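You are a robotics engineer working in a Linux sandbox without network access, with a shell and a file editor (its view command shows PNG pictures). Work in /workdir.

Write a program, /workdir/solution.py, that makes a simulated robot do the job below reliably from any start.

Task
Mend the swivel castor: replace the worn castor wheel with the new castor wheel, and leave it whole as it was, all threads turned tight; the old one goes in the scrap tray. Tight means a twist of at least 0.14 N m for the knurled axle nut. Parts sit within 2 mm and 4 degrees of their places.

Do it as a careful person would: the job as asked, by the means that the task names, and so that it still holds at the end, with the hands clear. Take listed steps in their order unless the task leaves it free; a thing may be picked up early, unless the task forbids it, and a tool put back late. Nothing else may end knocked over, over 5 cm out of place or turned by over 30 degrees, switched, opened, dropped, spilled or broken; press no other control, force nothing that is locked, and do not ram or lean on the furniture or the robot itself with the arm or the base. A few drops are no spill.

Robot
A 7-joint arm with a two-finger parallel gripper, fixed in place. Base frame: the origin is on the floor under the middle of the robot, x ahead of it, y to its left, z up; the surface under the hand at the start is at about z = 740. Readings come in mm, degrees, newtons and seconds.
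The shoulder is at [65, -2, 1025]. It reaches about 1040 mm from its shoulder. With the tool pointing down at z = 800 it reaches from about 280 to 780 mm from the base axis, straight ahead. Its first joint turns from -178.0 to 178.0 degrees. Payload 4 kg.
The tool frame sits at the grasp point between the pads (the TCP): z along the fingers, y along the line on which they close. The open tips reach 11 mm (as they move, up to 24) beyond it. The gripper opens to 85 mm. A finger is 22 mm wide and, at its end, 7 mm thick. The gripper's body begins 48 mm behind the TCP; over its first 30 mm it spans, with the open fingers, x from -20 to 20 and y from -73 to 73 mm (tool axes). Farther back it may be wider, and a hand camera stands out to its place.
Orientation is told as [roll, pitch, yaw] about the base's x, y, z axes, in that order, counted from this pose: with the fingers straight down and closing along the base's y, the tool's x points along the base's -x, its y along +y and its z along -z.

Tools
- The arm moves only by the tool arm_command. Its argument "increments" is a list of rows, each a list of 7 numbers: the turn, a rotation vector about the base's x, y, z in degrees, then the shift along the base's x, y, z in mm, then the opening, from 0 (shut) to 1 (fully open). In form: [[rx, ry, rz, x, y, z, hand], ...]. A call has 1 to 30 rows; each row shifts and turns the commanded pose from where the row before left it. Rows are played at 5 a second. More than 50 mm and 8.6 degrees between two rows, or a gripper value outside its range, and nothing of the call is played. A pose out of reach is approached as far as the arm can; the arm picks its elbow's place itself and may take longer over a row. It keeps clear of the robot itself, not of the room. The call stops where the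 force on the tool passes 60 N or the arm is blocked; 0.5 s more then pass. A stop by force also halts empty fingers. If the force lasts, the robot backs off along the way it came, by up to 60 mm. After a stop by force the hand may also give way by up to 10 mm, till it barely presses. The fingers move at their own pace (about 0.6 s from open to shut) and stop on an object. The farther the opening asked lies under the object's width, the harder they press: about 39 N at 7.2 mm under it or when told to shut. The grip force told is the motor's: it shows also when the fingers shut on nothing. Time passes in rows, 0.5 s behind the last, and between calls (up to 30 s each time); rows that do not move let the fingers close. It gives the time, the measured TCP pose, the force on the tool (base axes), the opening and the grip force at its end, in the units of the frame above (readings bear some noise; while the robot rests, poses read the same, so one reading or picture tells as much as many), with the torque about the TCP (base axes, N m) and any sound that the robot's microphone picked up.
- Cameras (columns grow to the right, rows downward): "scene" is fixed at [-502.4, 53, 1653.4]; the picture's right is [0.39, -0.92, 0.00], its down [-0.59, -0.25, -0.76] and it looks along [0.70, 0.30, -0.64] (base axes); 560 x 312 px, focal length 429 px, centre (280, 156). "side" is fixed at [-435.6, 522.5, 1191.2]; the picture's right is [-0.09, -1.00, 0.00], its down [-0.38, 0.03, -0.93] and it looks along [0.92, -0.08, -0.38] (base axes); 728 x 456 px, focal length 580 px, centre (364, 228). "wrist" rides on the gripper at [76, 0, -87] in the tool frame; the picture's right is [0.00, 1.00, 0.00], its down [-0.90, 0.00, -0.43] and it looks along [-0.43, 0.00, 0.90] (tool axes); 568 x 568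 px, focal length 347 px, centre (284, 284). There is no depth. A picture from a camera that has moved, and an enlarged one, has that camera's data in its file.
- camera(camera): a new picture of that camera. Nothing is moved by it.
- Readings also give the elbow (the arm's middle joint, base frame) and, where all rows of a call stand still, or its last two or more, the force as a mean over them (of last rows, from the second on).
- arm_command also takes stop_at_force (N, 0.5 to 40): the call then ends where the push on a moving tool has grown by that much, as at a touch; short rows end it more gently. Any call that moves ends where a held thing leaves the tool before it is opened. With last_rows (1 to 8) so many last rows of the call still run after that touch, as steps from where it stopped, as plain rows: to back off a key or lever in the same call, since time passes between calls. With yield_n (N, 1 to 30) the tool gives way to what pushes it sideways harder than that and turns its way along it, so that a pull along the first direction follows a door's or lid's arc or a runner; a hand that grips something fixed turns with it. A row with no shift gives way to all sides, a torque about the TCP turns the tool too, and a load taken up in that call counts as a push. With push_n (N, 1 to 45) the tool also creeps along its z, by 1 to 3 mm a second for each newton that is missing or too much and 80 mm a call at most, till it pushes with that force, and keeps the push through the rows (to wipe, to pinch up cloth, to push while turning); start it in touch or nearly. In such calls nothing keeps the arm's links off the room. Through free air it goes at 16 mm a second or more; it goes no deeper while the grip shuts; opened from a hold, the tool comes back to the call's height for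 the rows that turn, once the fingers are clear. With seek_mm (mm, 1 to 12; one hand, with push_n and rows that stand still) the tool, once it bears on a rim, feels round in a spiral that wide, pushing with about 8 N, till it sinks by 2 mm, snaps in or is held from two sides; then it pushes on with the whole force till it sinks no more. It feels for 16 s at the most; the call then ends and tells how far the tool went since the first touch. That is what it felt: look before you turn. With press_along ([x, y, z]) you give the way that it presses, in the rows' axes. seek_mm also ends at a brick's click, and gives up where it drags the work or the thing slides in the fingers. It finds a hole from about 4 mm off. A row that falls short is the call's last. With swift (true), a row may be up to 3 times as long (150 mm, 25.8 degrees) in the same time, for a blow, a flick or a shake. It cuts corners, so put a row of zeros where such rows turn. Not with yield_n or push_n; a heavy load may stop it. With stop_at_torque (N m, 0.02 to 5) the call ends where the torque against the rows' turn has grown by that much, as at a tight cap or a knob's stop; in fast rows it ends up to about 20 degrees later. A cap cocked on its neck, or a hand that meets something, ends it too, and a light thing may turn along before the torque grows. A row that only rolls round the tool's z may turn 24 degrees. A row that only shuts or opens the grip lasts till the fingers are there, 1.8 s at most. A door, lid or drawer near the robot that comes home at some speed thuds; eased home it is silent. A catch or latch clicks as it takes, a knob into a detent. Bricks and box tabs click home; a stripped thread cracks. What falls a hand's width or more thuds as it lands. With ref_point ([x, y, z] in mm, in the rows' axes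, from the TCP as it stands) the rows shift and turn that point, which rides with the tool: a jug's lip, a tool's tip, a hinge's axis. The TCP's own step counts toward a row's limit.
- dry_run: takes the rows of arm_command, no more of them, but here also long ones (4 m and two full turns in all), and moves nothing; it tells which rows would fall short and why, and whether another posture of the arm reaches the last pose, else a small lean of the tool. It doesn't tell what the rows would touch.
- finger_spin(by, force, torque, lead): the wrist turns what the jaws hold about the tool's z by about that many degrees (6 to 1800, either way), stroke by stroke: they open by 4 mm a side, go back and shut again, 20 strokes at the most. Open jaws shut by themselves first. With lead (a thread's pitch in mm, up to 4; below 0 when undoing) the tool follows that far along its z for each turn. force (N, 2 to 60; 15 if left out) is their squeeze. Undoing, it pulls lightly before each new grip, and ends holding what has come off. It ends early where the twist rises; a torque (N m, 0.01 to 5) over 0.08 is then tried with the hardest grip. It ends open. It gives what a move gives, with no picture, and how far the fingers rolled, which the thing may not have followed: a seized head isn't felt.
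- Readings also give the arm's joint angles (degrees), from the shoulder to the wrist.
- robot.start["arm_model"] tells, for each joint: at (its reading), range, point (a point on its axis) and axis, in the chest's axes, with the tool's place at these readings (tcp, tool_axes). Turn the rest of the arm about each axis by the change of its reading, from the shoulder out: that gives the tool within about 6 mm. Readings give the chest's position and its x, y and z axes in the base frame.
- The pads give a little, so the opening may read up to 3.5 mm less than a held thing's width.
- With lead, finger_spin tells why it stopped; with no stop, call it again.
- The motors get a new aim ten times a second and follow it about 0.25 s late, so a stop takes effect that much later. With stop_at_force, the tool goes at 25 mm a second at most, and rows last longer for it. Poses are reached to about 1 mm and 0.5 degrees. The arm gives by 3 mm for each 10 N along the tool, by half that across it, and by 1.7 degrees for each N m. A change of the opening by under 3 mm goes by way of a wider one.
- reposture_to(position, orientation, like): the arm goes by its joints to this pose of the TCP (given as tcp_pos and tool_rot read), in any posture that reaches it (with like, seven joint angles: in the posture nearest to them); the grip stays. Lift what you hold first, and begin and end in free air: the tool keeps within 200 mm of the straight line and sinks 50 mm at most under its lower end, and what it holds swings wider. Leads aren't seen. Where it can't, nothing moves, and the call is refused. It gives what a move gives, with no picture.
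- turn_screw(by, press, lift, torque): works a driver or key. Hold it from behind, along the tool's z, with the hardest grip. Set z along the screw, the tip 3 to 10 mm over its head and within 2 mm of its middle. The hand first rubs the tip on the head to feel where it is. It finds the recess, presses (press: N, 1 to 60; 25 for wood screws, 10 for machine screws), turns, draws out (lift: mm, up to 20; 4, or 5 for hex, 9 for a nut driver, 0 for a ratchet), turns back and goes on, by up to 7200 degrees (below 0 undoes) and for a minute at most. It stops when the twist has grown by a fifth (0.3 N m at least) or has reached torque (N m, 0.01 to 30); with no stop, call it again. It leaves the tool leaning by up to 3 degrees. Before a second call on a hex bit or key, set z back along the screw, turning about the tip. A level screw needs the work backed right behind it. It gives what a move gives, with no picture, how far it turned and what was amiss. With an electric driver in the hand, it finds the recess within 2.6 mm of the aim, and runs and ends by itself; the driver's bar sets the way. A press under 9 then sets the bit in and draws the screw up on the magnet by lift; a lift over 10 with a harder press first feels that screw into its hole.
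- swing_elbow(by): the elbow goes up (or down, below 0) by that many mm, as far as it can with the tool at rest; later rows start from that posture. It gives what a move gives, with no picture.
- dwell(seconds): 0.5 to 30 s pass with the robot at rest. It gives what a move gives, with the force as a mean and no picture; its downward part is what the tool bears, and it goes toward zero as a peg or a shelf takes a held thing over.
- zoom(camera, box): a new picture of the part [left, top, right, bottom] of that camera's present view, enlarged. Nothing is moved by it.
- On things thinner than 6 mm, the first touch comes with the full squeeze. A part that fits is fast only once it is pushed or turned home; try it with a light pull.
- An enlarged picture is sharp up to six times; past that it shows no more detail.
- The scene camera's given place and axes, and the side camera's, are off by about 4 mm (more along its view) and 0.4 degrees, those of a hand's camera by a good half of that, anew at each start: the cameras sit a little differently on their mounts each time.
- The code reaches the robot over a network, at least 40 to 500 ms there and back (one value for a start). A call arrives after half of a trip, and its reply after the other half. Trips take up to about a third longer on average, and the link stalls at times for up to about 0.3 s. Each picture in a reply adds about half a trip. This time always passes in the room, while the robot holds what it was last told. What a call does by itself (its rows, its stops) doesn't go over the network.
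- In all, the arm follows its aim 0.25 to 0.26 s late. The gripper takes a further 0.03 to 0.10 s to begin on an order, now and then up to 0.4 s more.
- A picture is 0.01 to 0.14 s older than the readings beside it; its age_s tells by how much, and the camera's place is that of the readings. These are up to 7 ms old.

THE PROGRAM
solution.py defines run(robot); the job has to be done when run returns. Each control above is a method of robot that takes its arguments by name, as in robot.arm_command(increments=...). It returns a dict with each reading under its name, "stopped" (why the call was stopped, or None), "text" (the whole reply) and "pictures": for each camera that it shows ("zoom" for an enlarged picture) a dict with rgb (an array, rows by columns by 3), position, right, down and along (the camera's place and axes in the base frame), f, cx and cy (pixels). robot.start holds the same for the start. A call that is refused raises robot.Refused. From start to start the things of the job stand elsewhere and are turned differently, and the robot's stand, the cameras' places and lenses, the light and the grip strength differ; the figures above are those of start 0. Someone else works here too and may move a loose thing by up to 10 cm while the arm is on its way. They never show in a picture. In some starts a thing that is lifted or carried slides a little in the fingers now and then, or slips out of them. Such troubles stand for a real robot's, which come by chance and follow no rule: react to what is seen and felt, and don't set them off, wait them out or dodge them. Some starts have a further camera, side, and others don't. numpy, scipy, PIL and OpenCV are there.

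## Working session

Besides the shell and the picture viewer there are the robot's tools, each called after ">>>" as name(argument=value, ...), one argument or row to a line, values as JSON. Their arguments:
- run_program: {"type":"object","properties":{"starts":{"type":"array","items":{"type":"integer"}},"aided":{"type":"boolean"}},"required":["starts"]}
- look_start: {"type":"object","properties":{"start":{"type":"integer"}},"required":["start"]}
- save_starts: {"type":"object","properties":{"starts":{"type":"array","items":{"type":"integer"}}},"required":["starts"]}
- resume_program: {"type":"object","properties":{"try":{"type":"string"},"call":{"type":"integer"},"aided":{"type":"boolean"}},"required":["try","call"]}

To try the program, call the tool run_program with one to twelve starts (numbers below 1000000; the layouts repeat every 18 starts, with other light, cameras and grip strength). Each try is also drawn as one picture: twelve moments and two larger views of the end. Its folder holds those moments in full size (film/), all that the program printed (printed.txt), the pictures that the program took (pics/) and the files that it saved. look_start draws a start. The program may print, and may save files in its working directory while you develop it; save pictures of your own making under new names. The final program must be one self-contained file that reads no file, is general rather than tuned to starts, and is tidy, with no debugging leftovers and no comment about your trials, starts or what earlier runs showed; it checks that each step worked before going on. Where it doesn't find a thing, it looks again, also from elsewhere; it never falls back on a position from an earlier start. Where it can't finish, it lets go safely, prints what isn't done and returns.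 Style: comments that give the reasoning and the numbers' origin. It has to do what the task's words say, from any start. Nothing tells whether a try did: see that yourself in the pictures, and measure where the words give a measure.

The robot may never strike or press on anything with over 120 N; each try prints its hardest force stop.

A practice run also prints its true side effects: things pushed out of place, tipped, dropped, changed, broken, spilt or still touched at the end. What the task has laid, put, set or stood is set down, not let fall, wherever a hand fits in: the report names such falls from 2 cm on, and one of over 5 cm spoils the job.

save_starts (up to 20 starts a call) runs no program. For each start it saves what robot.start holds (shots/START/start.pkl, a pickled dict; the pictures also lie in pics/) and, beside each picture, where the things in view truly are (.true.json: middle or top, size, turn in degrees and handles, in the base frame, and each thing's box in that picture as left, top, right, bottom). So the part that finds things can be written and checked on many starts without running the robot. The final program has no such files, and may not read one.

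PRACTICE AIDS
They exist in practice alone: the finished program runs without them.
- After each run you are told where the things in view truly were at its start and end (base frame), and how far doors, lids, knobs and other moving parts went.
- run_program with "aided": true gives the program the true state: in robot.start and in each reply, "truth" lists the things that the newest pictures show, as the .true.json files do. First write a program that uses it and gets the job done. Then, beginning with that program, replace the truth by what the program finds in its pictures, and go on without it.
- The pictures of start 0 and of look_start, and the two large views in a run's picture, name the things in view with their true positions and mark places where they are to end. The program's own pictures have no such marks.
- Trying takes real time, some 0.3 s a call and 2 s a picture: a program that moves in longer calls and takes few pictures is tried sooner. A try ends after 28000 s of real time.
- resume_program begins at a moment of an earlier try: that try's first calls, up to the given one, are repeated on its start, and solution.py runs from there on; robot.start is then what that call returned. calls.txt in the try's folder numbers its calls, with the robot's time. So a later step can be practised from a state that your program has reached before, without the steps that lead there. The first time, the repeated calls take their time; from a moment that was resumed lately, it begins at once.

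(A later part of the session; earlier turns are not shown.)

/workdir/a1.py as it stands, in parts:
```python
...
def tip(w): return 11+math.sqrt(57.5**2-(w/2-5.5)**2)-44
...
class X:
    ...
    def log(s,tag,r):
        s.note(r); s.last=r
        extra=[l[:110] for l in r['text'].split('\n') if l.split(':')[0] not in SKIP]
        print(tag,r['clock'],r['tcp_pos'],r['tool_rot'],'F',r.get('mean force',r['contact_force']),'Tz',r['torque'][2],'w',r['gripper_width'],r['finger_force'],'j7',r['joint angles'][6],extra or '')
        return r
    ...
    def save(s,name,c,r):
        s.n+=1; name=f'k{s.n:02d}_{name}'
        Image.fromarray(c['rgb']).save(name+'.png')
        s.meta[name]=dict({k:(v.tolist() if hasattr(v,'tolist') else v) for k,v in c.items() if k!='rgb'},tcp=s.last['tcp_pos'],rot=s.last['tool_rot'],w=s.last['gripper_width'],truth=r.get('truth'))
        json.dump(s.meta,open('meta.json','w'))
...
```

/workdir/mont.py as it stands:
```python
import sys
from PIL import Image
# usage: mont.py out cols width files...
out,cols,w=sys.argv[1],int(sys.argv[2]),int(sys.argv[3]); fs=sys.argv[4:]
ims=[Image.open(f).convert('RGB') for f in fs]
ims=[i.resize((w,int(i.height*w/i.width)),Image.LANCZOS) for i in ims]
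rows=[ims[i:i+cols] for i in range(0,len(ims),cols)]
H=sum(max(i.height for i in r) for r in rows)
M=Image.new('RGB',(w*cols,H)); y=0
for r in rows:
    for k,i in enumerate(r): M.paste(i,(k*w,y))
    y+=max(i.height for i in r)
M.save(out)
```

View /tmp/a.png

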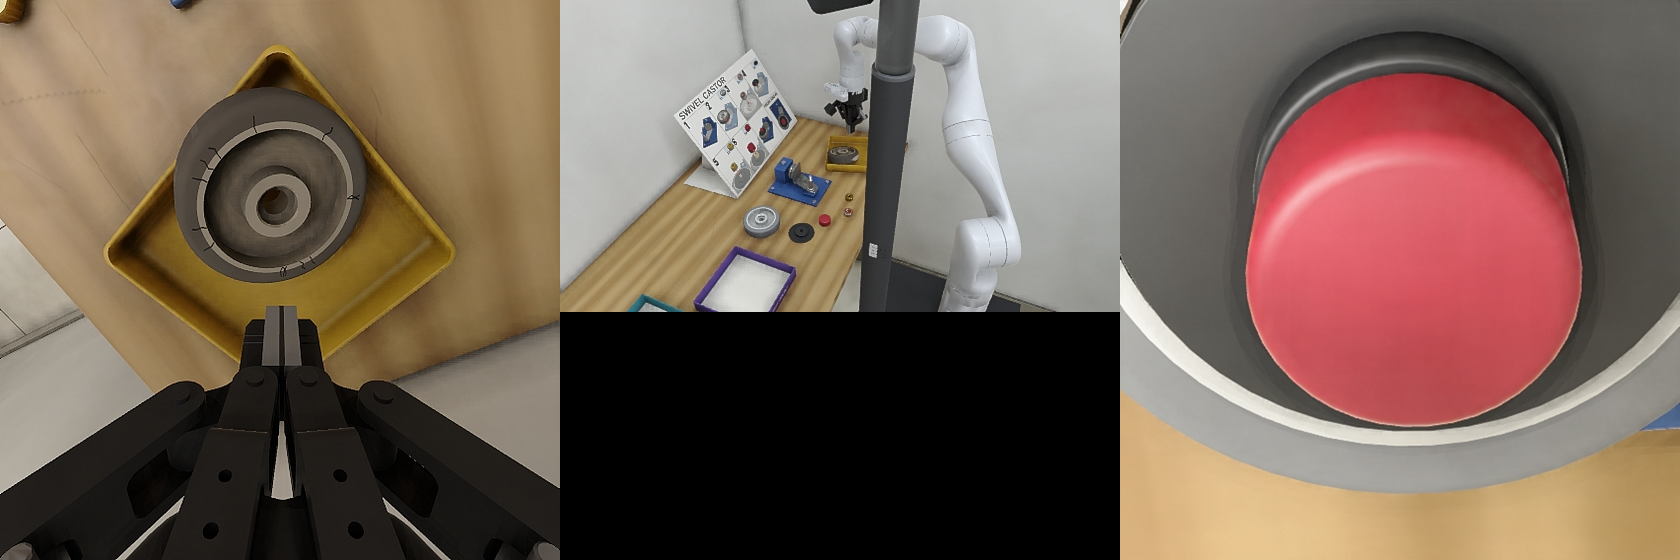

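```bash
cd /workdir
cat > ds.py <<'E'
import json,glob,os,numpy as np,pickle
from PIL import Image
def load(run):
    m=json.load(open(run+'/meta.json')); out={}
    for k,v in m.items():
        if not os.path.exists(f'{run}/{k}.png'): continue
        v=dict(v); v['rgb']=np.array(Image.open(f'{run}/{k}.png').convert('RGB'))
        for a in ('position','right','down','along'): v[a]=np.array(v[a])
        v['T']={t['name']:t for t in v['truth'] or []}
        out[k]=v
    return out
NAMES=dict(cap='hub cap',nut='knurled axle nut',guard='thread guard',bearing='wheel bearing',old='worn castor wheel',new='new castor wheel')
def proj(c,P):
    d=np.asarray(P,float)-c['position']; z=d@c['along']
    return np.stack([c['cx']+c['f']*(d@c['right'])/z,c['cy']+c['f']*(d@c['down'])/z],-1)
def shot(s):
    d=pickle.load(open(f'shots/{s}/start.pkl','rb')); T={}
    for f in glob.glob(f'shots/{s}/pics/*.true.json'):
        for t in json.load(open(f))['things']: T.setdefault(t['name'],t)
    return d,T
E
cat > t1.py <<'E'
from ds import *
import cv2
np.set_printoptions(precision=2,suppress=True,linewidth=200)
def col(c,P,r=2):
    u,v=np.round(proj(c,P)).astype(int); H,W=c['rgb'].shape[:2]
    if not(r<u<W-r and r<v<H-r): return np.full(3,np.nan)
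    return np.median(c['rgb'][v-r:v+r+1,u-r:u+r+1].reshape(-1,3),0)
def f(x): x=np.log(x+8.); return '(%.2f %.2f %3d)'%(x[0]-x[1],x[1]-x[2],np.nan_to_num(np.exp(x[1])-8))
def wood(rgb):
    h=cv2.cvtColor(rgb,cv2.COLOR_RGB2HSV); m=(h[...,0]>8)&(h[...,0]<33)&(h[...,1]>85)&(h[...,1]<190)&(h[...,2]>60)
    return np.median(rgb[m],0)
print('wood cap guard tyreold newweb tray')
for s in range(0,18,2):
    d,T=shot(s); c=d['pictures']['scene']; a=np.array(T['hub cap']['centre']); n=np.array(T['new castor wheel']['centre']); t=np.array(T['castor scrap']['top'])
    print(s,f(wood(c['rgb'])),f(col(c,a+[0,0,9],1)),f(col(c,a+c['right']*27+[0,0,-16],1)),f(col(c,a+c['right']*45+[0,0,-22],0)),f(col(c,n+c['right']*27+[0,0,3],1)),f(col(c,t)))
for run in sorted(glob.glob('runs/01[01]_*')):
    D=load(run); c=D['k01_over']; T=c['T']
    a=np.array(T['hub cap']['centre']); n=np.array(T.get('new castor wheel',{'centre':[0,0,0]})['centre']); t=np.array(T.get('castor scrap',{'top':[0,0,0]})['top'])
    z=D['k07_cal']; z2=D['k09_near_cap']
    print(run[-7:],f(wood(c['rgb'])),f(col(c,a+[0,0,9],1)),f(col(c,a+c['right']*27+[0,0,-16],1)),f(col(c,a+c['right']*45+[0,0,-22],0)),f(col(c,n+c['right']*27+[0,0,3],1)),f(col(c,t)),'zoom',f(col(z,a+[0,0,9],5)),f(col(z,a+c['right']*24+[0,0,-16],5)),[int(wood(v['rgb'])[1]) for k,v in D.items() if 'far' in k])
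print({k:v for k,v in z.items() if k not in('rgb','truth','T')})
E
python3 t1.py
```

```text
wood cap guard tyreold newweb tray
0 (0.16 0.39 131) (0.99 -0.13  49) (-0.02 0.00  36) (0.03 0.01  84) (-0.02 -0.01 148) (0.18 1.09 143)
2 (0.26 0.50 111) (1.12 -0.06  41) (0.07 0.08  33) (0.05 -0.10  49) (0.06 0.09 122) (0.29 1.24 113)
4 (0.16 0.42 114) (1.05 -0.14  38) (0.00 0.03  29) (0.12 0.16  45) (-0.04 0.03 148) (0.19 1.13 113)
6 (0.23 0.39  97) (1.13 -0.19  34) (0.03 -0.06  26) (0.04 0.00  71) (0.01 -0.03  96) (0.25 1.07 102)
8 (0.23 0.44  97) (1.09 -0.13  36) (0.03 0.03  29) (0.07 -0.02  47) (0.02 0.03 116) (0.24 1.17 107)
10 (0.20 0.46 121) (0.28 0.48 105) (0.04 0.17  38) (0.20 0.39  75) (0.02 0.06 159) (0.22 1.25 128)
12 (0.23 0.45 117) (0.23 0.39 109) (0.13 0.13  64) (0.34 0.48  80) (0.04 0.05 114) (0.26 1.20 120)
14 (0.23 0.43 106) (1.11 -0.16  38) (0.10 0.11  38) (-0.19 -0.41  43) (0.01 0.01 129) (0.05 0.05  32)
16 (0.29 0.47  97) (1.14 -0.12  38) (0.10 0.03  29) (0.16 0.13  49) (0.06 0.06 128) (0.31 1.21 106)
start14 (0.12 0.42  86) (0.50 -0.22  80) (-0.17 -0.15  97) (-0.10 -0.04  73) (-0.17 -0.10 159) (-0.03 0.13 144) zoom (0.36 -0.19 122) (-0.17 -0.13 141) [83, 79, 91]
_start2 (0.21 0.41 123) (1.01 -0.08  53) (0.09 0.07  35) (0.13 0.15  63) (0.05 0.08 144) (0.25 1.23 129) zoom (0.89 -0.07  84) (0.13 0.11  58) [140, 136, 133, 135, 134, 132, 140, 137, 145, 146]
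_start0 (0.18 0.34 131) (0.89 -0.12  62) (0.04 0.07  38) (0.09 0.11  66) (nan nan   0) (0.21 1.05 143) zoom (0.78 -0.11  86) (0.09 0.06  57) [135, 131, 137, 134, 132]
_start1 (0.19 0.39 136) (0.94 -0.11  64) (0.02 0.08  45) (0.07 0.13  74) (0.02 0.04 159) (0.21 1.17 143) zoom (0.74 -0.09 103) (0.04 0.07  75) [141, 140, 150, 135, 136, 138, 143, 150, 139, 156]
start14 (0.12 0.42  82) (0.50 -0.23  75) (-0.17 -0.14  93) (-0.08 -0.05  68) (-0.17 -0.09 148) (-0.03 0.12 136) zoom (0.36 -0.19 122) (-0.17 -0.13 141) [83, 82, 74, 80, 85, 87, 90, 90, 84, 84]
_start5 (0.22 0.38  95) (0.68 -0.09  66) (0.03 -0.02  80) (0.11 0.10  54) (0.03 0.02 128) (nan nan   0) zoom (0.56 -0.07  95) (0.02 -0.01 111) [98, 106, 97, 96, 90, 95, 103, 103, 98, 99]
_start7 (0.19 0.40 110) (1.04 -0.14  44) (0.00 0.00  36) (0.07 0.08  32) (0.01 0.01 130) (0.23 1.17 111) zoom (0.88 -0.16  74) (0.00 0.01  64) [119, 119, 124, 123, 125, 107, 118, 130, 117, 125]
_start8 (0.21 0.41 125) (1.03 -0.12  53) (0.04 0.04  41) (0.09 0.11  68) (0.02 0.03 162) (0.24 1.19 122) zoom (0.86 -0.13  80) (0.07 0.03  64) [124, 129, 134, 128, 120, 122]
{'position': array([ 351.8,  527.4, 1035.3]), 'right': array([0.59, 0.81, 0.  ]), 'down': array([ 0.73, -0.53,  0.43]), 'along': array([ 0.35, -0.25, -0.9 ]), 'f': 2236.9, 'cx': 322.7, 'cy': 509.9, 'age_s': 0.047, 'tcp': [412.4, 482.9, 948.4], 'rot': [0.3, -0.1, -36.2], 'w': 85.2}
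```

```bash
cd /workdir/runs/011_start14; python3 ../../mont.py /tmp/a.png 6 300 k01* k03* k05* k06* k10* k11* k13* k15* k17* k19* k23* k26* k28* k30* k32* k34* k37* k40* k42* k44* k45* k47* k55* k57*
```

```text
(no output)
```

View /tmp/a.png

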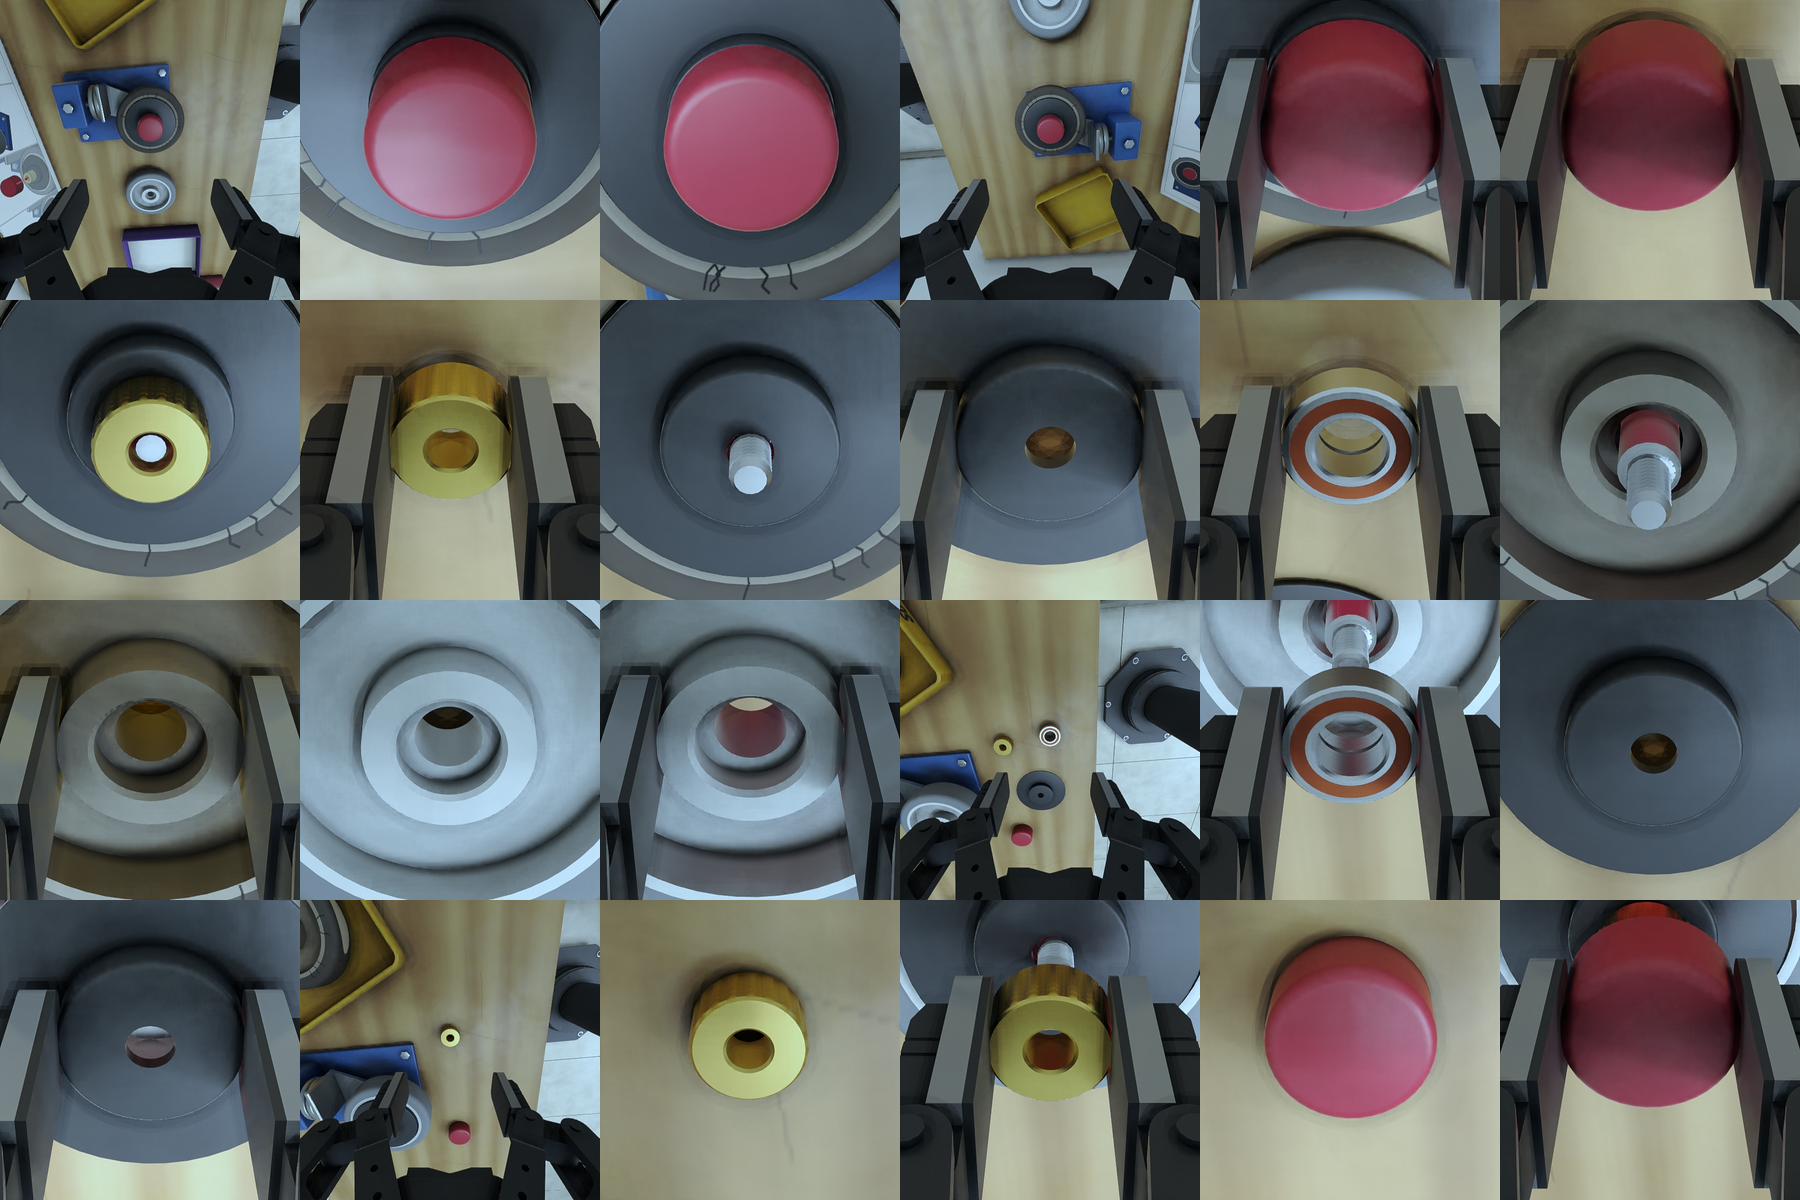

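```bash
mkdir -p /workdir/src; cd /workdir; cat > v0.py <<'E'
import math, numpy as np, cv2
from scipy.spatial.transform import Rotation
from scipy.optimize import least_squares
UP=np.array([0,0,1.])
def unit(v): return v/np.maximum(np.linalg.norm(v,axis=-1,keepdims=True),1e-9)
class View:
    def __init__(s,p,mount=np.zeros(6)):
        s.rgb=p['rgb']; s.f=p['f']; s.c=np.array([p['cx'],p['cy']])
        s.told=(np.array(p['position'],float),Rotation.from_matrix(np.array([p['right'],p['down'],p['along']]).T).as_matrix())
        s.remount(mount)
        t=cv2.GaussianBlur(np.log(s.rgb.astype(np.float32)+25),(0,0),1.2)
        s.gx=cv2.Sobel(t,-1,1,0)/8; s.gy=cv2.Sobel(t,-1,0,1)/8
        s.noise=float(np.median(np.sqrt((s.gx**2+s.gy**2).sum(-1))))
    def remount(s,m):
        s.at=s.told[0]+s.told[1]@m[:3]; s.axes=s.told[1]@Rotation.from_rotvec(m[3:],degrees=True).as_matrix()
    def project(s,P):
        q=(P-s.at)@s.axes
        return s.c+s.f*q[...,:2]/q[...,2:]
    def slope(s,uv,n):
        m=uv.astype(np.float32)
        gx=cv2.remap(s.gx,m,None,cv2.INTER_LINEAR); gy=cv2.remap(s.gy,m,None,cv2.INTER_LINEAR)
        return np.linalg.norm(gx*n[...,:1]+gy*n[...,1:],axis=-1)
def pts(view,foot,axis,M):
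    r,h,rho,phi=M.T
    e1=view.at-foot; e1=unit(e1-axis*(e1@axis)); e2=np.cross(axis,e1)
    rad=np.cos(phi)[:,None]*e1+np.sin(phi)[:,None]*e2; t=np.cross(axis,rad)
    P=foot+r[:,None]*rad+h[:,None]*axis
    m=unit(np.cross(t,view.at-P)); P=P+rho[:,None]*m
    uv=view.project(P); d=unit(view.project(P+.1*t)-uv)
    return uv,np.stack([-d[:,1],d[:,0]],-1)
def model(edges,step=5):
    M=[];I=[]
    for i,(r,h,rho,a,b) in enumerate(edges):
        for p in np.arange(-180+step/2,180,step):
            if a<=abs(p)<=b: M.append((r,h,rho,math.radians(p))); I.append(i)
    return np.array(M),np.array(I)
def snap(view,uv,n,reach,strongest=False):
    o=np.arange(-reach-.5,reach+.75,.5)
    g=view.slope(uv[:,None]+o[None,:,None]*n[:,None],n[:,None])
    mid=g[:,1:-1]; pk=(mid>=g[:,:-2])&(mid>g[:,2:])&(mid>max(0.012,2.5*view.noise))
    sc=np.where(pk,mid if strongest else np.sqrt(mid)*np.exp(-.5*(o[1:-1]/(reach*.6))**2),0); k=sc.argmax(1); i=np.arange(len(k))
    a,b,c=g[i,k],g[i,k+1],g[i,k+2]
    off=o[k+1]+.25*(a-c)/np.minimum(a-2*b+c,-1e-9)
    ok=sc[i,k]>0
    return uv+np.where(ok,off,0)[:,None]*n,ok
E
cat > t2.py <<'E'
from ds import *; from v0 import *
np.set_printoptions(precision=2,suppress=True,linewidth=200)
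out={}
for run in sorted(glob.glob('runs/01[01]_*')):
    D=load(run); a=np.array(D['k01_over']['T']['hub cap']['centre'],float)
    V=[]
    for k,v in D.items():
        if 'cal' in k or k=='k09_near_cap':
            w=View(v); x=np.log(v['rgb'].astype(np.float32)+8); red=cv2.GaussianBlur((v['rgb'][...,0]*1.-v['rgb'][...,1]).astype(np.float32)/100,(0,0),1.5)
            w.gx=np.repeat(cv2.Sobel(red,-1,1,0)[...,None]/8,3,2); w.gy=np.repeat(cv2.Sobel(red,-1,0,1)[...,None]/8,3,2); V.append(w)
    x=np.r_[np.zeros(6),a[:2],17,2.5,17,0]
    def E(x): return model([(x[8]-x[9],17.4-x[9],x[9],100,180),(x[10],x[11],0,0,65)])[0]
    for reach in (50,25,10,6,6):
        obs=[]
        for w in V:
            w.remount(x[:6]); uv,n=pts(w,np.r_[x[6:8],808.3],UP,E(x)); obs.append((*snap(w,uv,n,reach,True),n))
        def res(x):
            R=[]
            for w,(q,ok,n) in zip(V,obs):
                w.remount(x[:6]); uv,_=pts(w,np.r_[x[6:8],808.3],UP,E(x)); R.append(((uv-q)*n).sum(1)[ok])
            return np.concatenate(R+[x[:3]/2*3,x[3:6]/.25*3])
        x=least_squares(res,x,loss='soft_l1',f_scale=2).x
    r=res(x); print(run[-11:],x[:6],x[6:8]-a[:2],x[8:],'rms %.2f'%np.sqrt(np.median(r**2))); out[run]=x
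pickle.dump(out,open('cal.pkl','wb'))
E
python3 t2.py
```

```text
010_start14 [ 0.03 -0.8  -4.44  0.08 -0.01 -0.12] [-0.48 -1.01] [17.03  4.88 16.93 -0.94] rms 0.63
/010_start2 [-2.01  0.23 -1.93 -0.17 -0.26  0.05] [-0.28  1.21] [17.03  4.71 16.97 -0.81] rms 0.52
/011_start0 [-0.11  0.74 -1.21 -0.36 -0.13  0.31] [0.08 1.49] [17.22  7.52 16.96 -2.88] rms 1.11
/011_start1 [-1.35 -1.13 -0.42 -0.07  0.1   0.03] [0.37 1.29] [16.92  3.04 16.95  0.25] rms 0.35
011_start14 [-0.05 -0.8  -3.58  0.15  0.02 -0.06] [-0.49 -1.08] [17.09  5.84 16.92 -1.43] rms 0.88
/011_start5 [ 0.7   1.44  1.3  -0.11 -0.17 -0.02] [ 1.06 -1.08] [16.94  3.74 16.96 -0.27] rms 0.41
/011_start7 [ 2.32 -0.06  0.92  0.1   0.17 -0.02] [-0.75  0.08] [16.9   2.16 16.97  0.79] rms 0.31
/011_start8 [-2.52  0.81 -5.27  0.23  0.14  0.12] [ 0.85 -0.1 ] [17.1   4.54 17.08 -0.87] rms 0.93
```

```bash
cd /workdir; cat >> t2.py <<'E'
    S=''
    ims=[]
    for w,(q,ok,n) in zip(V,obs):
        w.remount(x[:6])
        f=lambda d:((pts(w,np.r_[x[6:8],808.3]+d,UP,E(x))[0]-q)*n).sum(1)[ok]
        o=least_squares(lambda d:f(np.r_[d,0]),np.zeros(2),loss='soft_l1'); S+='%s %.2f '%(o.x,np.std(o.fun))
    print('    ',S)
    if run.endswith('11_start0'):
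      for k,v in D.items():
        if 'cal' in k:
            R=Rotation.from_euler('xyz',v['rot'],degrees=True).as_matrix()@np.diag([-1,1,-1.]); print(k,v['tcp'],v['rot'],(v['position']-v['tcp'])@R,v['age_s'],v['f'])
E
python3 t2.py
```

```text
  File "/workdir/t2.py", line 25
    S=''
IndentationError: unexpected indent
```

```bash
cd /workdir; sed -i '/^pickle.dump/d' t2.py; echo "pickle.dump(out,open('cal.pkl','wb'))" >> t2.py; python3 t2.py | head -16
```

```text
010_start14 [ 0.03 -0.8  -4.44  0.08 -0.01 -0.12] [-0.48 -1.01] [17.03  4.88 16.93 -0.94] rms 0.63
     [-0.1  -0.03] 0.28 [-0.06  0.09] 0.20 [-0.11  0.02] 0.26 [ 0.21 -0.03] 0.21 [ 0.21 -0.03] 0.26 [-0.1  -0.01] 0.27 
/010_start2 [-2.01  0.23 -1.93 -0.17 -0.26  0.05] [-0.28  1.21] [17.03  4.71 16.97 -0.81] rms 0.52
     [-0.    0.16] 0.20 [-0.17 -0.06] 0.18 [0.06 0.01] 0.18 [ 0.07 -0.06] 0.22 [ 0.07 -0.05] 0.18 [0.01 0.01] 0.21 
/011_start0 [-0.11  0.74 -1.21 -0.36 -0.13  0.31] [0.08 1.49] [17.22  7.52 16.96 -2.88] rms 1.11
     [ 0.28 -0.05] 0.29 [ 0.18 -0.05] 0.20 [0.12 0.05] 0.25 [-0.16  0.04] 0.30 [-0.16  0.03] 0.26 [-0.13 -0.07] 0.33 
k02_cal [301.1, 480.9, 878.2] [0.1, 0.0, -26.5] [ 75.71   1.18 -86.6 ] 0.056 1600.4
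k03_cal [297.5, 479.9, 882.5] [0.2, -0.1, -116.5] [ 77.13  -0.01 -86.54] 0.025 1640.4
k04_cal [298.0, 480.4, 882.4] [0.1, 0.1, 153.3] [ 75.68  -1.46 -86.37] 0.054 1640.4
k05_cal [297.6, 481.2, 955.7] [0.0, 0.1, 153.4] [ 75.86  -1.12 -86.47] 0.051 2288.9
k07_cal [297.8, 479.4, 953.1] [0.3, -0.2, -26.2] [ 76.26   1.57 -86.76] 0.024 2288.9
/011_start1 [-1.35 -1.13 -0.42 -0.07  0.1   0.03] [0.37 1.29] [16.92  3.04 16.95  0.25] rms 0.35
     [-0.06 -0.04] 0.23 [-0.07  0.12] 0.22 [-0.   -0.06] 0.18 [-0.   -0.01] 0.17 [-0. -0.] 0.18 [0.19 0.04] 0.22 
011_start14 [-0.05 -0.8  -3.58  0.15  0.02 -0.06] [-0.49 -1.08] [17.09  5.84 16.92 -1.43] rms 0.88
     [-0.03  0.01] 0.29 [-0.    0.13] 0.22 [-0.17 -0.02] 0.27 [ 0.26 -0.03] 0.25 [ 0.25 -0.03] 0.31 [-0.37 -0.05] 0.25 
/011_start5 [ 0.7   1.44  1.3  -0.11 -0.17 -0.02] [ 1.06 -1.08] [16.94  3.74 16.96 -0.27] rms 0.41
```

```bash
cd /workdir; python3 - <<'E'
from ds import *
from scipy.spatial.transform import Rotation
np.set_printoptions(precision=3,suppress=True,linewidth=200)
for run in sorted(glob.glob('runs/011_*')):
    m=json.load(open(run+'/meta.json')); A=[];B=[];Q=[]
    for k,v in m.items():
        if 'scene' in k or v['f']>380 and v['f']<440: continue
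        R=Rotation.from_euler('xyz',v['rot'],degrees=True).as_matrix()@np.diag([-1,1,-1.])
        A.append(np.c_[R,np.eye(3)]); B.append(np.array(v['position'])-v['tcp'])
        Q.append(np.r_[np.array(v['right'])@R,np.array(v['along'])@R])
    A=np.vstack(A);B=np.concatenate(B); x=np.linalg.lstsq(A[:,:5],B,rcond=None)[0]
    print(run[-8:],x,np.std(A[:,:5]@x-B).round(2),np.mean(Q,0),np.std(Q,0).max().round(4))
E
python3 - <<'E'
s=open('/workdir/ds.py').read()
s=s.replace("        v['T']=","""        if np.linalg.norm(v['position']-v['tcp'])<130:
            R=Rotation.from_euler('xyz',v['rot'],degrees=True).as_matrix()@np.diag([-1,1,-1.]); v['R']=R
            v['position']=v['tcp']+R@[75.8,0,-86.5]; v['right']=R@[0,1,0]; v['down']=R@[-.9032,0,-.4292]; v['along']=R@[-.4292,0,.9032]
        v['T']=""").replace("from PIL","from scipy.spatial.transform import Rotation\nfrom PIL")
open('/workdir/ds.py','w').write(s)
E
python3 t2.py | grep -v '^k0'
```

```text
1_start0 [ 75.855  -0.048 -86.376   0.467   1.154] 0.23 [ 0.001  1.    -0.001 -0.429  0.001  0.903] 0.0014
1_start1 [ 75.641  -0.111 -86.381   0.622   1.21 ] 0.3 [ 0.001  1.     0.001 -0.431 -0.001  0.902] 0.0012
_start14 [ 75.779   0.094 -86.41   -0.669  -0.891] 0.18 [ 0.001  1.     0.001 -0.429 -0.     0.903] 0.0011
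1_start5 [ 75.683   0.149 -86.373   1.06   -0.857] 0.3 [ 0.001  1.     0.    -0.429 -0.     0.903] 0.0012
1_start7 [ 75.651  -0.063 -86.524  -0.995  -0.064] 0.27 [-0.     1.    -0.001 -0.43   0.001  0.903] 0.0015
1_start8 [ 75.658   0.036 -86.54    0.96    0.141] 0.2 [ 0.001  1.     0.    -0.43   0.     0.903] 0.0008
010_start14 [ 0.2  -0.63 -3.25  0.04 -0.02 -0.  ] [0.05 0.18] [16.94  4.85 16.89 -0.74] rms 0.68
     [0.15 0.19] 0.28 [-0.02 -0.07] 0.20 [-0.    0.18] 0.28 [-0.03 -0.1 ] 0.22 [-0.03 -0.11] 0.25 [-0.03 -0.02] 0.27 
/010_start2 [-2.59  0.43 -1.03 -0.01 -0.19 -0.08] [0.22 0.21] [17.2   6.74 17.06 -2.11] rms 0.62
     [ 0.05 -0.07] 0.31 [-0.25  0.34] 0.22 [-0.08 -0.23] 0.23 [0.06 0.04] 0.28 [0.06 0.04] 0.22 [0.09 0.04] 0.33 
/011_start0 [-1.45  2.3   0.1   0.01  0.33 -0.01] [-0.11  0.06] [16.98  6.49 16.94 -1.56] rms 0.54
     [-0.08 -0.07] 0.34 [ 0.01 -0.05] 0.29 [0.08 0.09] 0.29 [-0.05 -0.04] 0.28 [-0.05 -0.05] 0.30 [0.48 0.57] 1.72 
/011_start1 [-1.27 -1.96  0.42 -0.3   0.14  0.05] [0.18 0.23] [17.01  3.99 16.91 -0.26] rms 0.86
     [ 0.   -0.18] 0.24 [0.12 0.04] 0.26 [-0.07  0.08] 0.24 [-0.94 -0.79] 3.25 [-0.04 -0.02] 0.25 [0.34 0.65] 2.34 
011_start14 [ 0.68 -1.12 -4.15 -0.16 -0.15  0.14] [0.1  0.07] [16.91  4.01 16.91 -0.33] rms 0.45
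     [-0.13  0.13] 0.28 [ 0.01 -0.03] 0.19 [0.   0.06] 0.25 [-0.02 -0.05] 0.19 [-0.03 -0.06] 0.25 [ 0.16 -0.04] 0.26 
/011_start5 [ 0.86  1.46 -0.18 -0.21 -0.16 -0.25] [ 0.03 -0.25] [17.11  4.1  17.17 -0.67] rms 1.02
     [ 0.3  -0.16] 0.20 [-0.26 -0.09] 0.16 [0.18 0.15] 0.28 [-0.03  0.  ] 0.22 [-0.03 -0.  ] 0.21 [0.23 0.23] 3.07 
/011_start7 [ 1.87 -0.12  0.95 -0.09  0.27 -0.  ] [0.06 0.15] [16.82  1.65 16.94  1.18] rms 0.68
     [-0.01  0.02] 0.23 [-0.08  0.06] 0.26 [0.07 0.05] 0.23 [-0.04 -0.1 ] 0.16 [-0.04 -0.09] 0.24 [0.18 0.11] 0.24 
/011_start8 [-2.19  0.54 -3.85  0.09  0.08 -0.1 ] [ 0.03 -0.15] [17.03  4.92 16.96 -0.91] rms 0.50
     [ 0.07 -0.02] 0.21 [-0.06  0.  ] 0.17 [ 0.09 -0.16] 0.21 [-0.05  0.11] 0.25 [-0.05  0.1 ] 0.18 [ 0.01 -0.04] 0.22 
```

```bash
cd /workdir; cat > src/10_head.py <<'E'
import math
from dataclasses import dataclass

import cv2
import numpy as np
from scipy.optimize import least_squares
from scipy.spatial.transform import Rotation

UP = np.array([0.0, 0.0, 1.0])


def unit(v):
    return v / np.maximum(np.linalg.norm(v, axis=-1, keepdims=True), 1e-9)


def length(v):
    return float(np.linalg.norm(v))


def angle(a, b):
    """Degrees between two unit vectors."""
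    return math.degrees(math.atan2(length(np.cross(a, b)), a @ b))


def tip_reach(opening):
    """How far the finger tips reach beyond the TCP. They ride on parallel links; links
    of 57.5 mm give the stated 11 mm when open and 24 mm when shut."""
    return math.sqrt(57.5 ** 2 - (opening / 2 - 5.5) ** 2) - 33.0


E
cat > src/30_vision.py <<'E'
# ---------------------------------------------------------------------------- pictures

# The wrist camera in the tool frame, as stated: its place, and right/down/along as columns.
WRIST_PLACE = np.array([75.7, 0.0, -86.5])
WRIST_AXES = np.array([[0.0, 1.0, 0.0], [-0.9032, 0.0, -0.4292], [-0.4292, 0.0, 0.9032]]).T
EDGE_BINS = 8


class View:
    """A picture and the camera that took it."""

    def __init__(self, picture):
        self.rgb = np.asarray(picture["rgb"], np.uint8)
        self.f = float(picture["f"])
        self.centre = np.array([picture["cx"], picture["cy"]], float)
        self.place = np.array(picture["position"], float)
        self.axes = np.array([picture["right"], picture["down"], picture["along"]], float).T
        self.clear = np.ones(self.rgb.shape[:2], np.uint8)      # 0 where the hand is in the way
        self._slopes = self._gaps = None

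    def project(self, points):
        local = (points - self.place) @ self.axes
        return self.centre + self.f * local[..., :2] / np.maximum(local[..., 2:], 1.0)

    def scale(self, point):
        """Pixels per mm at that point."""
        return self.f / max((point - self.place) @ self.axes[:, 2], 1.0)

    def pixels(self, uv):
        """Rows and columns of picture points, and which of them can be seen."""
        height, width = self.clear.shape
        u, v = np.rint(uv[..., 0]).astype(int), np.rint(uv[..., 1]).astype(int)
        col, row = np.clip(u, 2, width - 3), np.clip(v, 2, height - 3)
        return row, col, (u == col) & (v == row) & (self.clear[row, col] > 0)

    def slopes(self):
        """Gradients of log colour (an edge in shade counts like one in light), and the least
        slope that stands out from the grain."""
        if self._slopes is None:
            tone = cv2.GaussianBlur(np.log(self.rgb.astype(np.float32) + 25), (0, 0), 1.2)
            gx, gy = cv2.Sobel(tone, -1, 1, 0) / 8, cv2.Sobel(tone, -1, 0, 1) / 8
            grain = np.percentile(np.sqrt((gx ** 2 + gy ** 2).sum(-1)), 35)
            self._slopes = gx, gy, max(0.010, 3 * float(grain))
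        return self._slopes

    def gaps(self):
        """For each direction, every pixel's distance to the next edge of about that direction."""
        if self._gaps is None:
            gx, gy, least = self.slopes()
            edges = cv2.Canny((gx * 1e4).astype(np.int16), (gy * 1e4).astype(np.int16),
                              least * 6e3, least * 1e4, L2gradient=True) > 0
            across = np.arctan2(2 * (gx * gy).sum(-1), (gx ** 2 - gy ** 2).sum(-1)) / 2
            self._gaps = np.empty((EDGE_BINS,) + edges.shape, np.float32)
            for k in range(EDGE_BINS):
                alike = np.abs(np.sin(across - k * math.pi / EDGE_BINS)) < 0.4
                others = ~(edges & alike & (self.clear > 0))
                self._gaps[k] = cv2.distanceTransform(others.astype(np.uint8), cv2.DIST_L2, 3)
        return self._gaps

    def snap(self, uv, normal, reach):
        """Moves points along their normals to a strong, near edge; tells which found one."""
        gx, gy, least = self.slopes()
        steps = np.arange(-reach - 0.5, reach + 0.75, 0.5)
        grid = (uv[:, None] + steps[:, None] * normal[:, None]).astype(np.float32)
        gx, gy = (cv2.remap(g, grid, None, cv2.INTER_LINEAR) for g in (gx, gy))
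        nx, ny = normal[:, None, :1], normal[:, None, 1:]
        slope = np.linalg.norm(gx * nx + gy * ny, axis=-1)
        askew = np.linalg.norm(gx * ny - gy * nx, axis=-1)[:, 1:-1]
        mid = slope[:, 1:-1]
        peak = (mid >= slope[:, :-2]) & (mid > slope[:, 2:]) & (mid > least) & (askew < 0.5 * mid)
        merit = peak * np.sqrt(mid) * np.exp(-0.5 * (steps[1:-1] / (0.6 * reach)) ** 2)
        each, best = np.arange(len(uv)), merit.argmax(1)
        a, b, c = (slope[each, best + k] for k in range(3))
        shift = steps[best + 1] + 0.25 * (a - c) / np.minimum(a - 2 * b + c, -1e-9)
        found = (merit[each, best] > 0) & self.pixels(uv)[2]
        return uv + np.where(found, shift, 0)[:, None] * normal, found


class WristView(View):
    """A wrist picture. Its camera is placed from the tool's pose and the mount's measured
    error, because the place given with the picture is a few mm off."""

    def __init__(self, picture, tcp, tool, opening, mount):
        super().__init__(picture)
        self.tcp, self.tool = tcp, tool
        self.remount(mount)
        # Blocks round a finger's pad, its links and the palm: (x, inner y, outer y, z) at each end.
        half, tip = opening / 2 - 0.3, tip_reach(opening)
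        blocks = [[(11.5, half, half + 9, tip + 0.5), (12, half, half + 17, tip - 8),
                   (12, half, half + 18, tip - 38)],
                  [(15, half + 3, half + 34, tip - 29), (20, half - 2, half + 40, tip - 48),
                   (20, 0, 75, -48)],
                  [(21, 0, 75, -44), (38, 0, 75, -75)]]
        for side in (-1, 1):
            for block in blocks:
                corners = np.array([(sx * x, side * y, z) for x, inner, outer, z in block
                                    for sx in (-1, 1) for y in (inner, outer)])
                uv = self.project(tcp + corners @ tool.T).astype(np.int32)
                cv2.fillConvexPoly(self.clear, cv2.convexHull(uv), 0)

    def remount(self, mount):
        """mount: the camera's shift (mm) and turn (degrees) from its stated place, in tool axes."""
        self.place = self.tcp + self.tool @ (WRIST_PLACE + mount[:3])
        self.axes = self.tool @ Rotation.from_rotvec(mount[3:], degrees=True).as_matrix() @ WRIST_AXES


# ---------------------------------------------------------------------------- poses from edges

@dataclass
class Pose:
    top: np.ndarray         # the middle of the part's upper face
    axis: np.ndarray        # the normal of that face
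    support: float = 0.0    # the share of the part's visible edges that the picture bears out

    @property
    def tilt(self):
        return angle(self.axis, UP)


def edge_points(edges, step):
    """Rows of (radius, depth, rounding, bearing), every `step` degrees along the edges."""
    return np.array([(radius, depth, rounding, math.radians(bearing))
                     for radius, depth, rounding, (first, last) in edges
                     for bearing in np.arange(step / 2 - 180, 180, step)
                     if first <= abs(bearing) <= last])


def outline(view, points, top, axis):
    """Where edge points show in the picture, and their normals there, for one pose or many."""
    radius, depth, rounding, bearing = (column[:, None] for column in points.T)
    top, axis = top[..., None, :], axis[..., None, :]
    aside = unit(np.cross(axis, view.place - top))
    near = np.cross(aside, axis)
    along = np.cos(bearing) * aside - np.sin(bearing) * near
    spot = top + (radius - rounding) * (np.cos(bearing) * near + np.sin(bearing) * aside) - depth * axis
    # A rounded edge shows where the line of sight grazes it.
    spot = spot + rounding * unit(np.cross(along, view.place - spot))
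    uv = view.project(spot)
    run = unit(view.project(spot + 0.1 * along) - uv)
    return uv, np.stack([-run[..., 1], run[..., 0]], -1)


def misfit(view, points, tops, axes, slack):
    """For each pose: 0 if all its edges lie on the picture's, 1 if none is within `slack` pixels."""
    uv, normal = outline(view, points, tops, axes)
    row, col, seen = view.pixels(uv)
    direction = np.rint(np.arctan2(normal[..., 1], normal[..., 0]) * EDGE_BINS / math.pi)
    gap = view.gaps()[direction.astype(int) % EDGE_BINS, row, col]
    return np.where(seen, np.minimum(gap / slack, 1), 0.5).mean(-1)


def polish(view, edges, pose, level):
    """Least squares on sub-pixel edges. A level part keeps its height and its axis."""
    points = edge_points(edges, 4)
    sideways = np.linalg.svd(pose.axis[None])[2][1:]

    def posed(x):
        if level:
            return pose.top + np.r_[x, 0], pose.axis
        return pose.top + x[:3], unit(pose.axis + np.radians(x[3:]) @ sideways)

    def errors(x):
        return ((outline(view, points, *posed(x))[0] - target) * normal).sum(1)[found]

    x, scale = np.zeros(2 if level else 5), view.scale(pose.top)
    for reach in (0.6, 0.4, 0.3):
        uv, normal = outline(view, points, *posed(x))
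        target, found = view.snap(uv, normal, max(2.0, reach * scale))
        if found.sum() < 20:
            return Pose(pose.top, pose.axis)
        x = least_squares(errors, x, loss="cauchy", f_scale=0.7).x
    hits = np.sum(np.abs(errors(x)) < max(0.9, 0.15 * scale))
    return Pose(*posed(x), hits / max(view.pixels(uv)[2].sum(), 0.5 * len(points)))


def fit(view, edges, guess, shift, rise=0.0, lean=0.0):
    """The pose that best explains the picture's edges: up to `shift` mm beside the guess, `rise`
    mm along the line of sight and `lean` degrees off its axis. Random poses are scored and
    the best ones bred in ever finer steps, since concentric edges give many false optima."""
    rng = np.random.default_rng(0)
    points, scale, level = edge_points(edges, 15), view.scale(guess.top), not (rise or lean)
    sight = unit(view.place - guess.top)

    def vary(tops, axes, copies, shift, rise, lean):
        count = (len(tops), copies)
        move = rng.uniform(-1, 1, count + (3,)) * [shift, shift, 0]
        move += rng.uniform(-rise, rise, count + (1,)) * sight
        tip = rng.uniform(-1, 1, count + (3,)) * math.tan(math.radians(lean))
        move[:, 0] = tip[:, 0] = 0                  # the parent stays in the race
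        return tops[:, None] + move, unit(axes[:, None] + np.cross(tip, axes[:, None]))

    size = points[:, 0].max()
    slack = max(1.2, shift / 10) if level else max(2.0, size / 10)
    tops, axes = (a[0] for a in vary(guess.top[None], guess.axis[None],
                                     1500 if level else 4000, shift, rise, lean))
    cost = misfit(view, points, tops, axes, slack * scale)
    for keep in (12, 6, 3) if level else (40, 28, 18, 12, 8, 6, 5):
        best = np.argsort(cost)[:keep]
        # Steps in depth and lean that move the outline about as far as the sideways steps do.
        step = 0.6 * slack
        tops, axes = vary(tops[best], axes[best], 40, step, min(rise, step * view.f / scale / size),
                          min(lean, math.degrees(1.5 * step / size)))
        cost = misfit(view, points, tops, axes, max(slack * scale, 2.0))
        each, best = np.arange(keep), cost.argmin(1)
        tops, axes, cost = tops[each, best], axes[each, best], cost[each, best]
        slack *= 0.55 if level else 0.72
    poses = [polish(view, edges, Pose(tops[k], axes[k]), level) for k in np.argsort(cost)[:3]]
    return max(poses, key=lambda pose: pose.support)


E
cat > t3.py <<'E'
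from ds import *
exec(open('src/10_head.py').read()+open('src/30_vision.py').read())
import time,sys
np.set_printoptions(precision=2,suppress=True,linewidth=200)
A,N,F=(0,180),(0,65),(100,180)
G=dict(cap=[(17,2.5,2.5,F),(17,17.4,0,N)],
 nut=[(10.5,0,0,A),(5.1,0,0,A),(4.5,.6,0,(60,180)),(11.3,11.2,0,N)],
 bearing=[(12.5,0,0,(0,110)),(13,.5,0,A),(11.2,0,0,A),(8.4,0,0,A),(7,0,0,A),(13,7.7,0,N)],
 guard=[(4.6,0,0,A),(17.5,1,1,F),(36,9.8,0,N),(36,8.5,0,F)],
 wheel=[(17.3,0,0,A),(11.3,0,0,A),(10.3,1,0,(60,180)),(37,0,0,A),(40.5,0,0,A),(50.5,6,6,F),(50.5,22,6,N)])
H=dict(cap=17.4,nut=12,bearing=13,guard=10,wheel=28); SEAT=dict(cap=825.7,nut=820,bearing=805,guard=808,wheel=797)
def WV(v,m): return WristView(v,np.array(v['tcp']),v['R'],v['w'],m)
def draw(w,edges,p):
    im=w.rgb.copy(); im[w.clear==0]=im[w.clear==0]//2+np.array([0,0,60],np.uint8)
    for u in outline(w,edge_points(edges,6),p.top,p.axis)[0]: cv2.circle(im,tuple(np.rint(u*16).astype(int)),16,(0,255,0),-1,cv2.LINE_AA,4)
    cv2.putText(im,'%.2f'%p.support,(5,25),0,.8,(255,255,0),2)
    return im
def sheet(ims,cols,w=480,out='/tmp/a.png'):
    ims=[cv2.resize(i,(w,w*i.shape[0]//i.shape[1]),interpolation=cv2.INTER_AREA) for i in ims]
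    while len(ims)%cols: ims.append(ims[0]*0)
    Image.fromarray(np.vstack([np.hstack(ims[i:i+cols]) for i in range(0,len(ims),cols)])).save(out)
cal=pickle.load(open('cal.pkl','rb'))
def mnt(run): x=cal[run]; return np.r_[WRIST_AXES@x[:3],WRIST_AXES@x[3:6]]
if __name__=='__main__':
    run='runs/011_start7'; D=load(run); ims=[]
    for k in ['k55_near_cap','k45_near_nut','k35_near_bearing','k40_near_guard','k30_near_new','k29_far_new','k39_far_guard','k47_hand_nut']:
        v=D[k]; n=k.split('_')[2]; g='wheel' if n in('old','new') else n
        w=WV(v,mnt(run)); t=v['T'][NAMES[n]]; top=np.r_[t['centre'][:2],t['centre'][2]+H[g]/2 if 'hand' in k else 740+H[g]]
        t0=time.time(); p=fit(w,G[g],Pose(top,UP),5) if 'hand' not in k else fit(w,G[g],Pose(top,UP),5,5,10); print(k,p.top-top,p.support,time.time()-t0); ims.append(draw(w,G[g],p))
    sheet(ims,4)
E
python3 t3.py
```

```text
k55_near_cap [ 0.07 -0.54  0.  ] 0.75 0.09679007530212402
k45_near_nut [-0.41 -0.26  0.  ] 0.43014705882352944 0.14936161041259766
k35_near_bearing [ 0.64 -1.03  0.  ] 0.6383928571428571 0.19859719276428223
k40_near_guard [-0.7  -1.66  0.  ] 0.6265060240963856 0.10803103446960449
k30_near_new [ 0.23 -1.    0.  ] 0.5475285171102662 0.17692065238952637
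k29_far_new [ 0.03 -0.13  0.  ] 0.8434959349593496 0.13862967491149902
k39_far_guard [-0.37 -0.92  0.  ] 0.9752475247524752 0.09473586082458496
k47_hand_nut [-0.19  0.8   0.98] 0.544 0.30968189239501953
```

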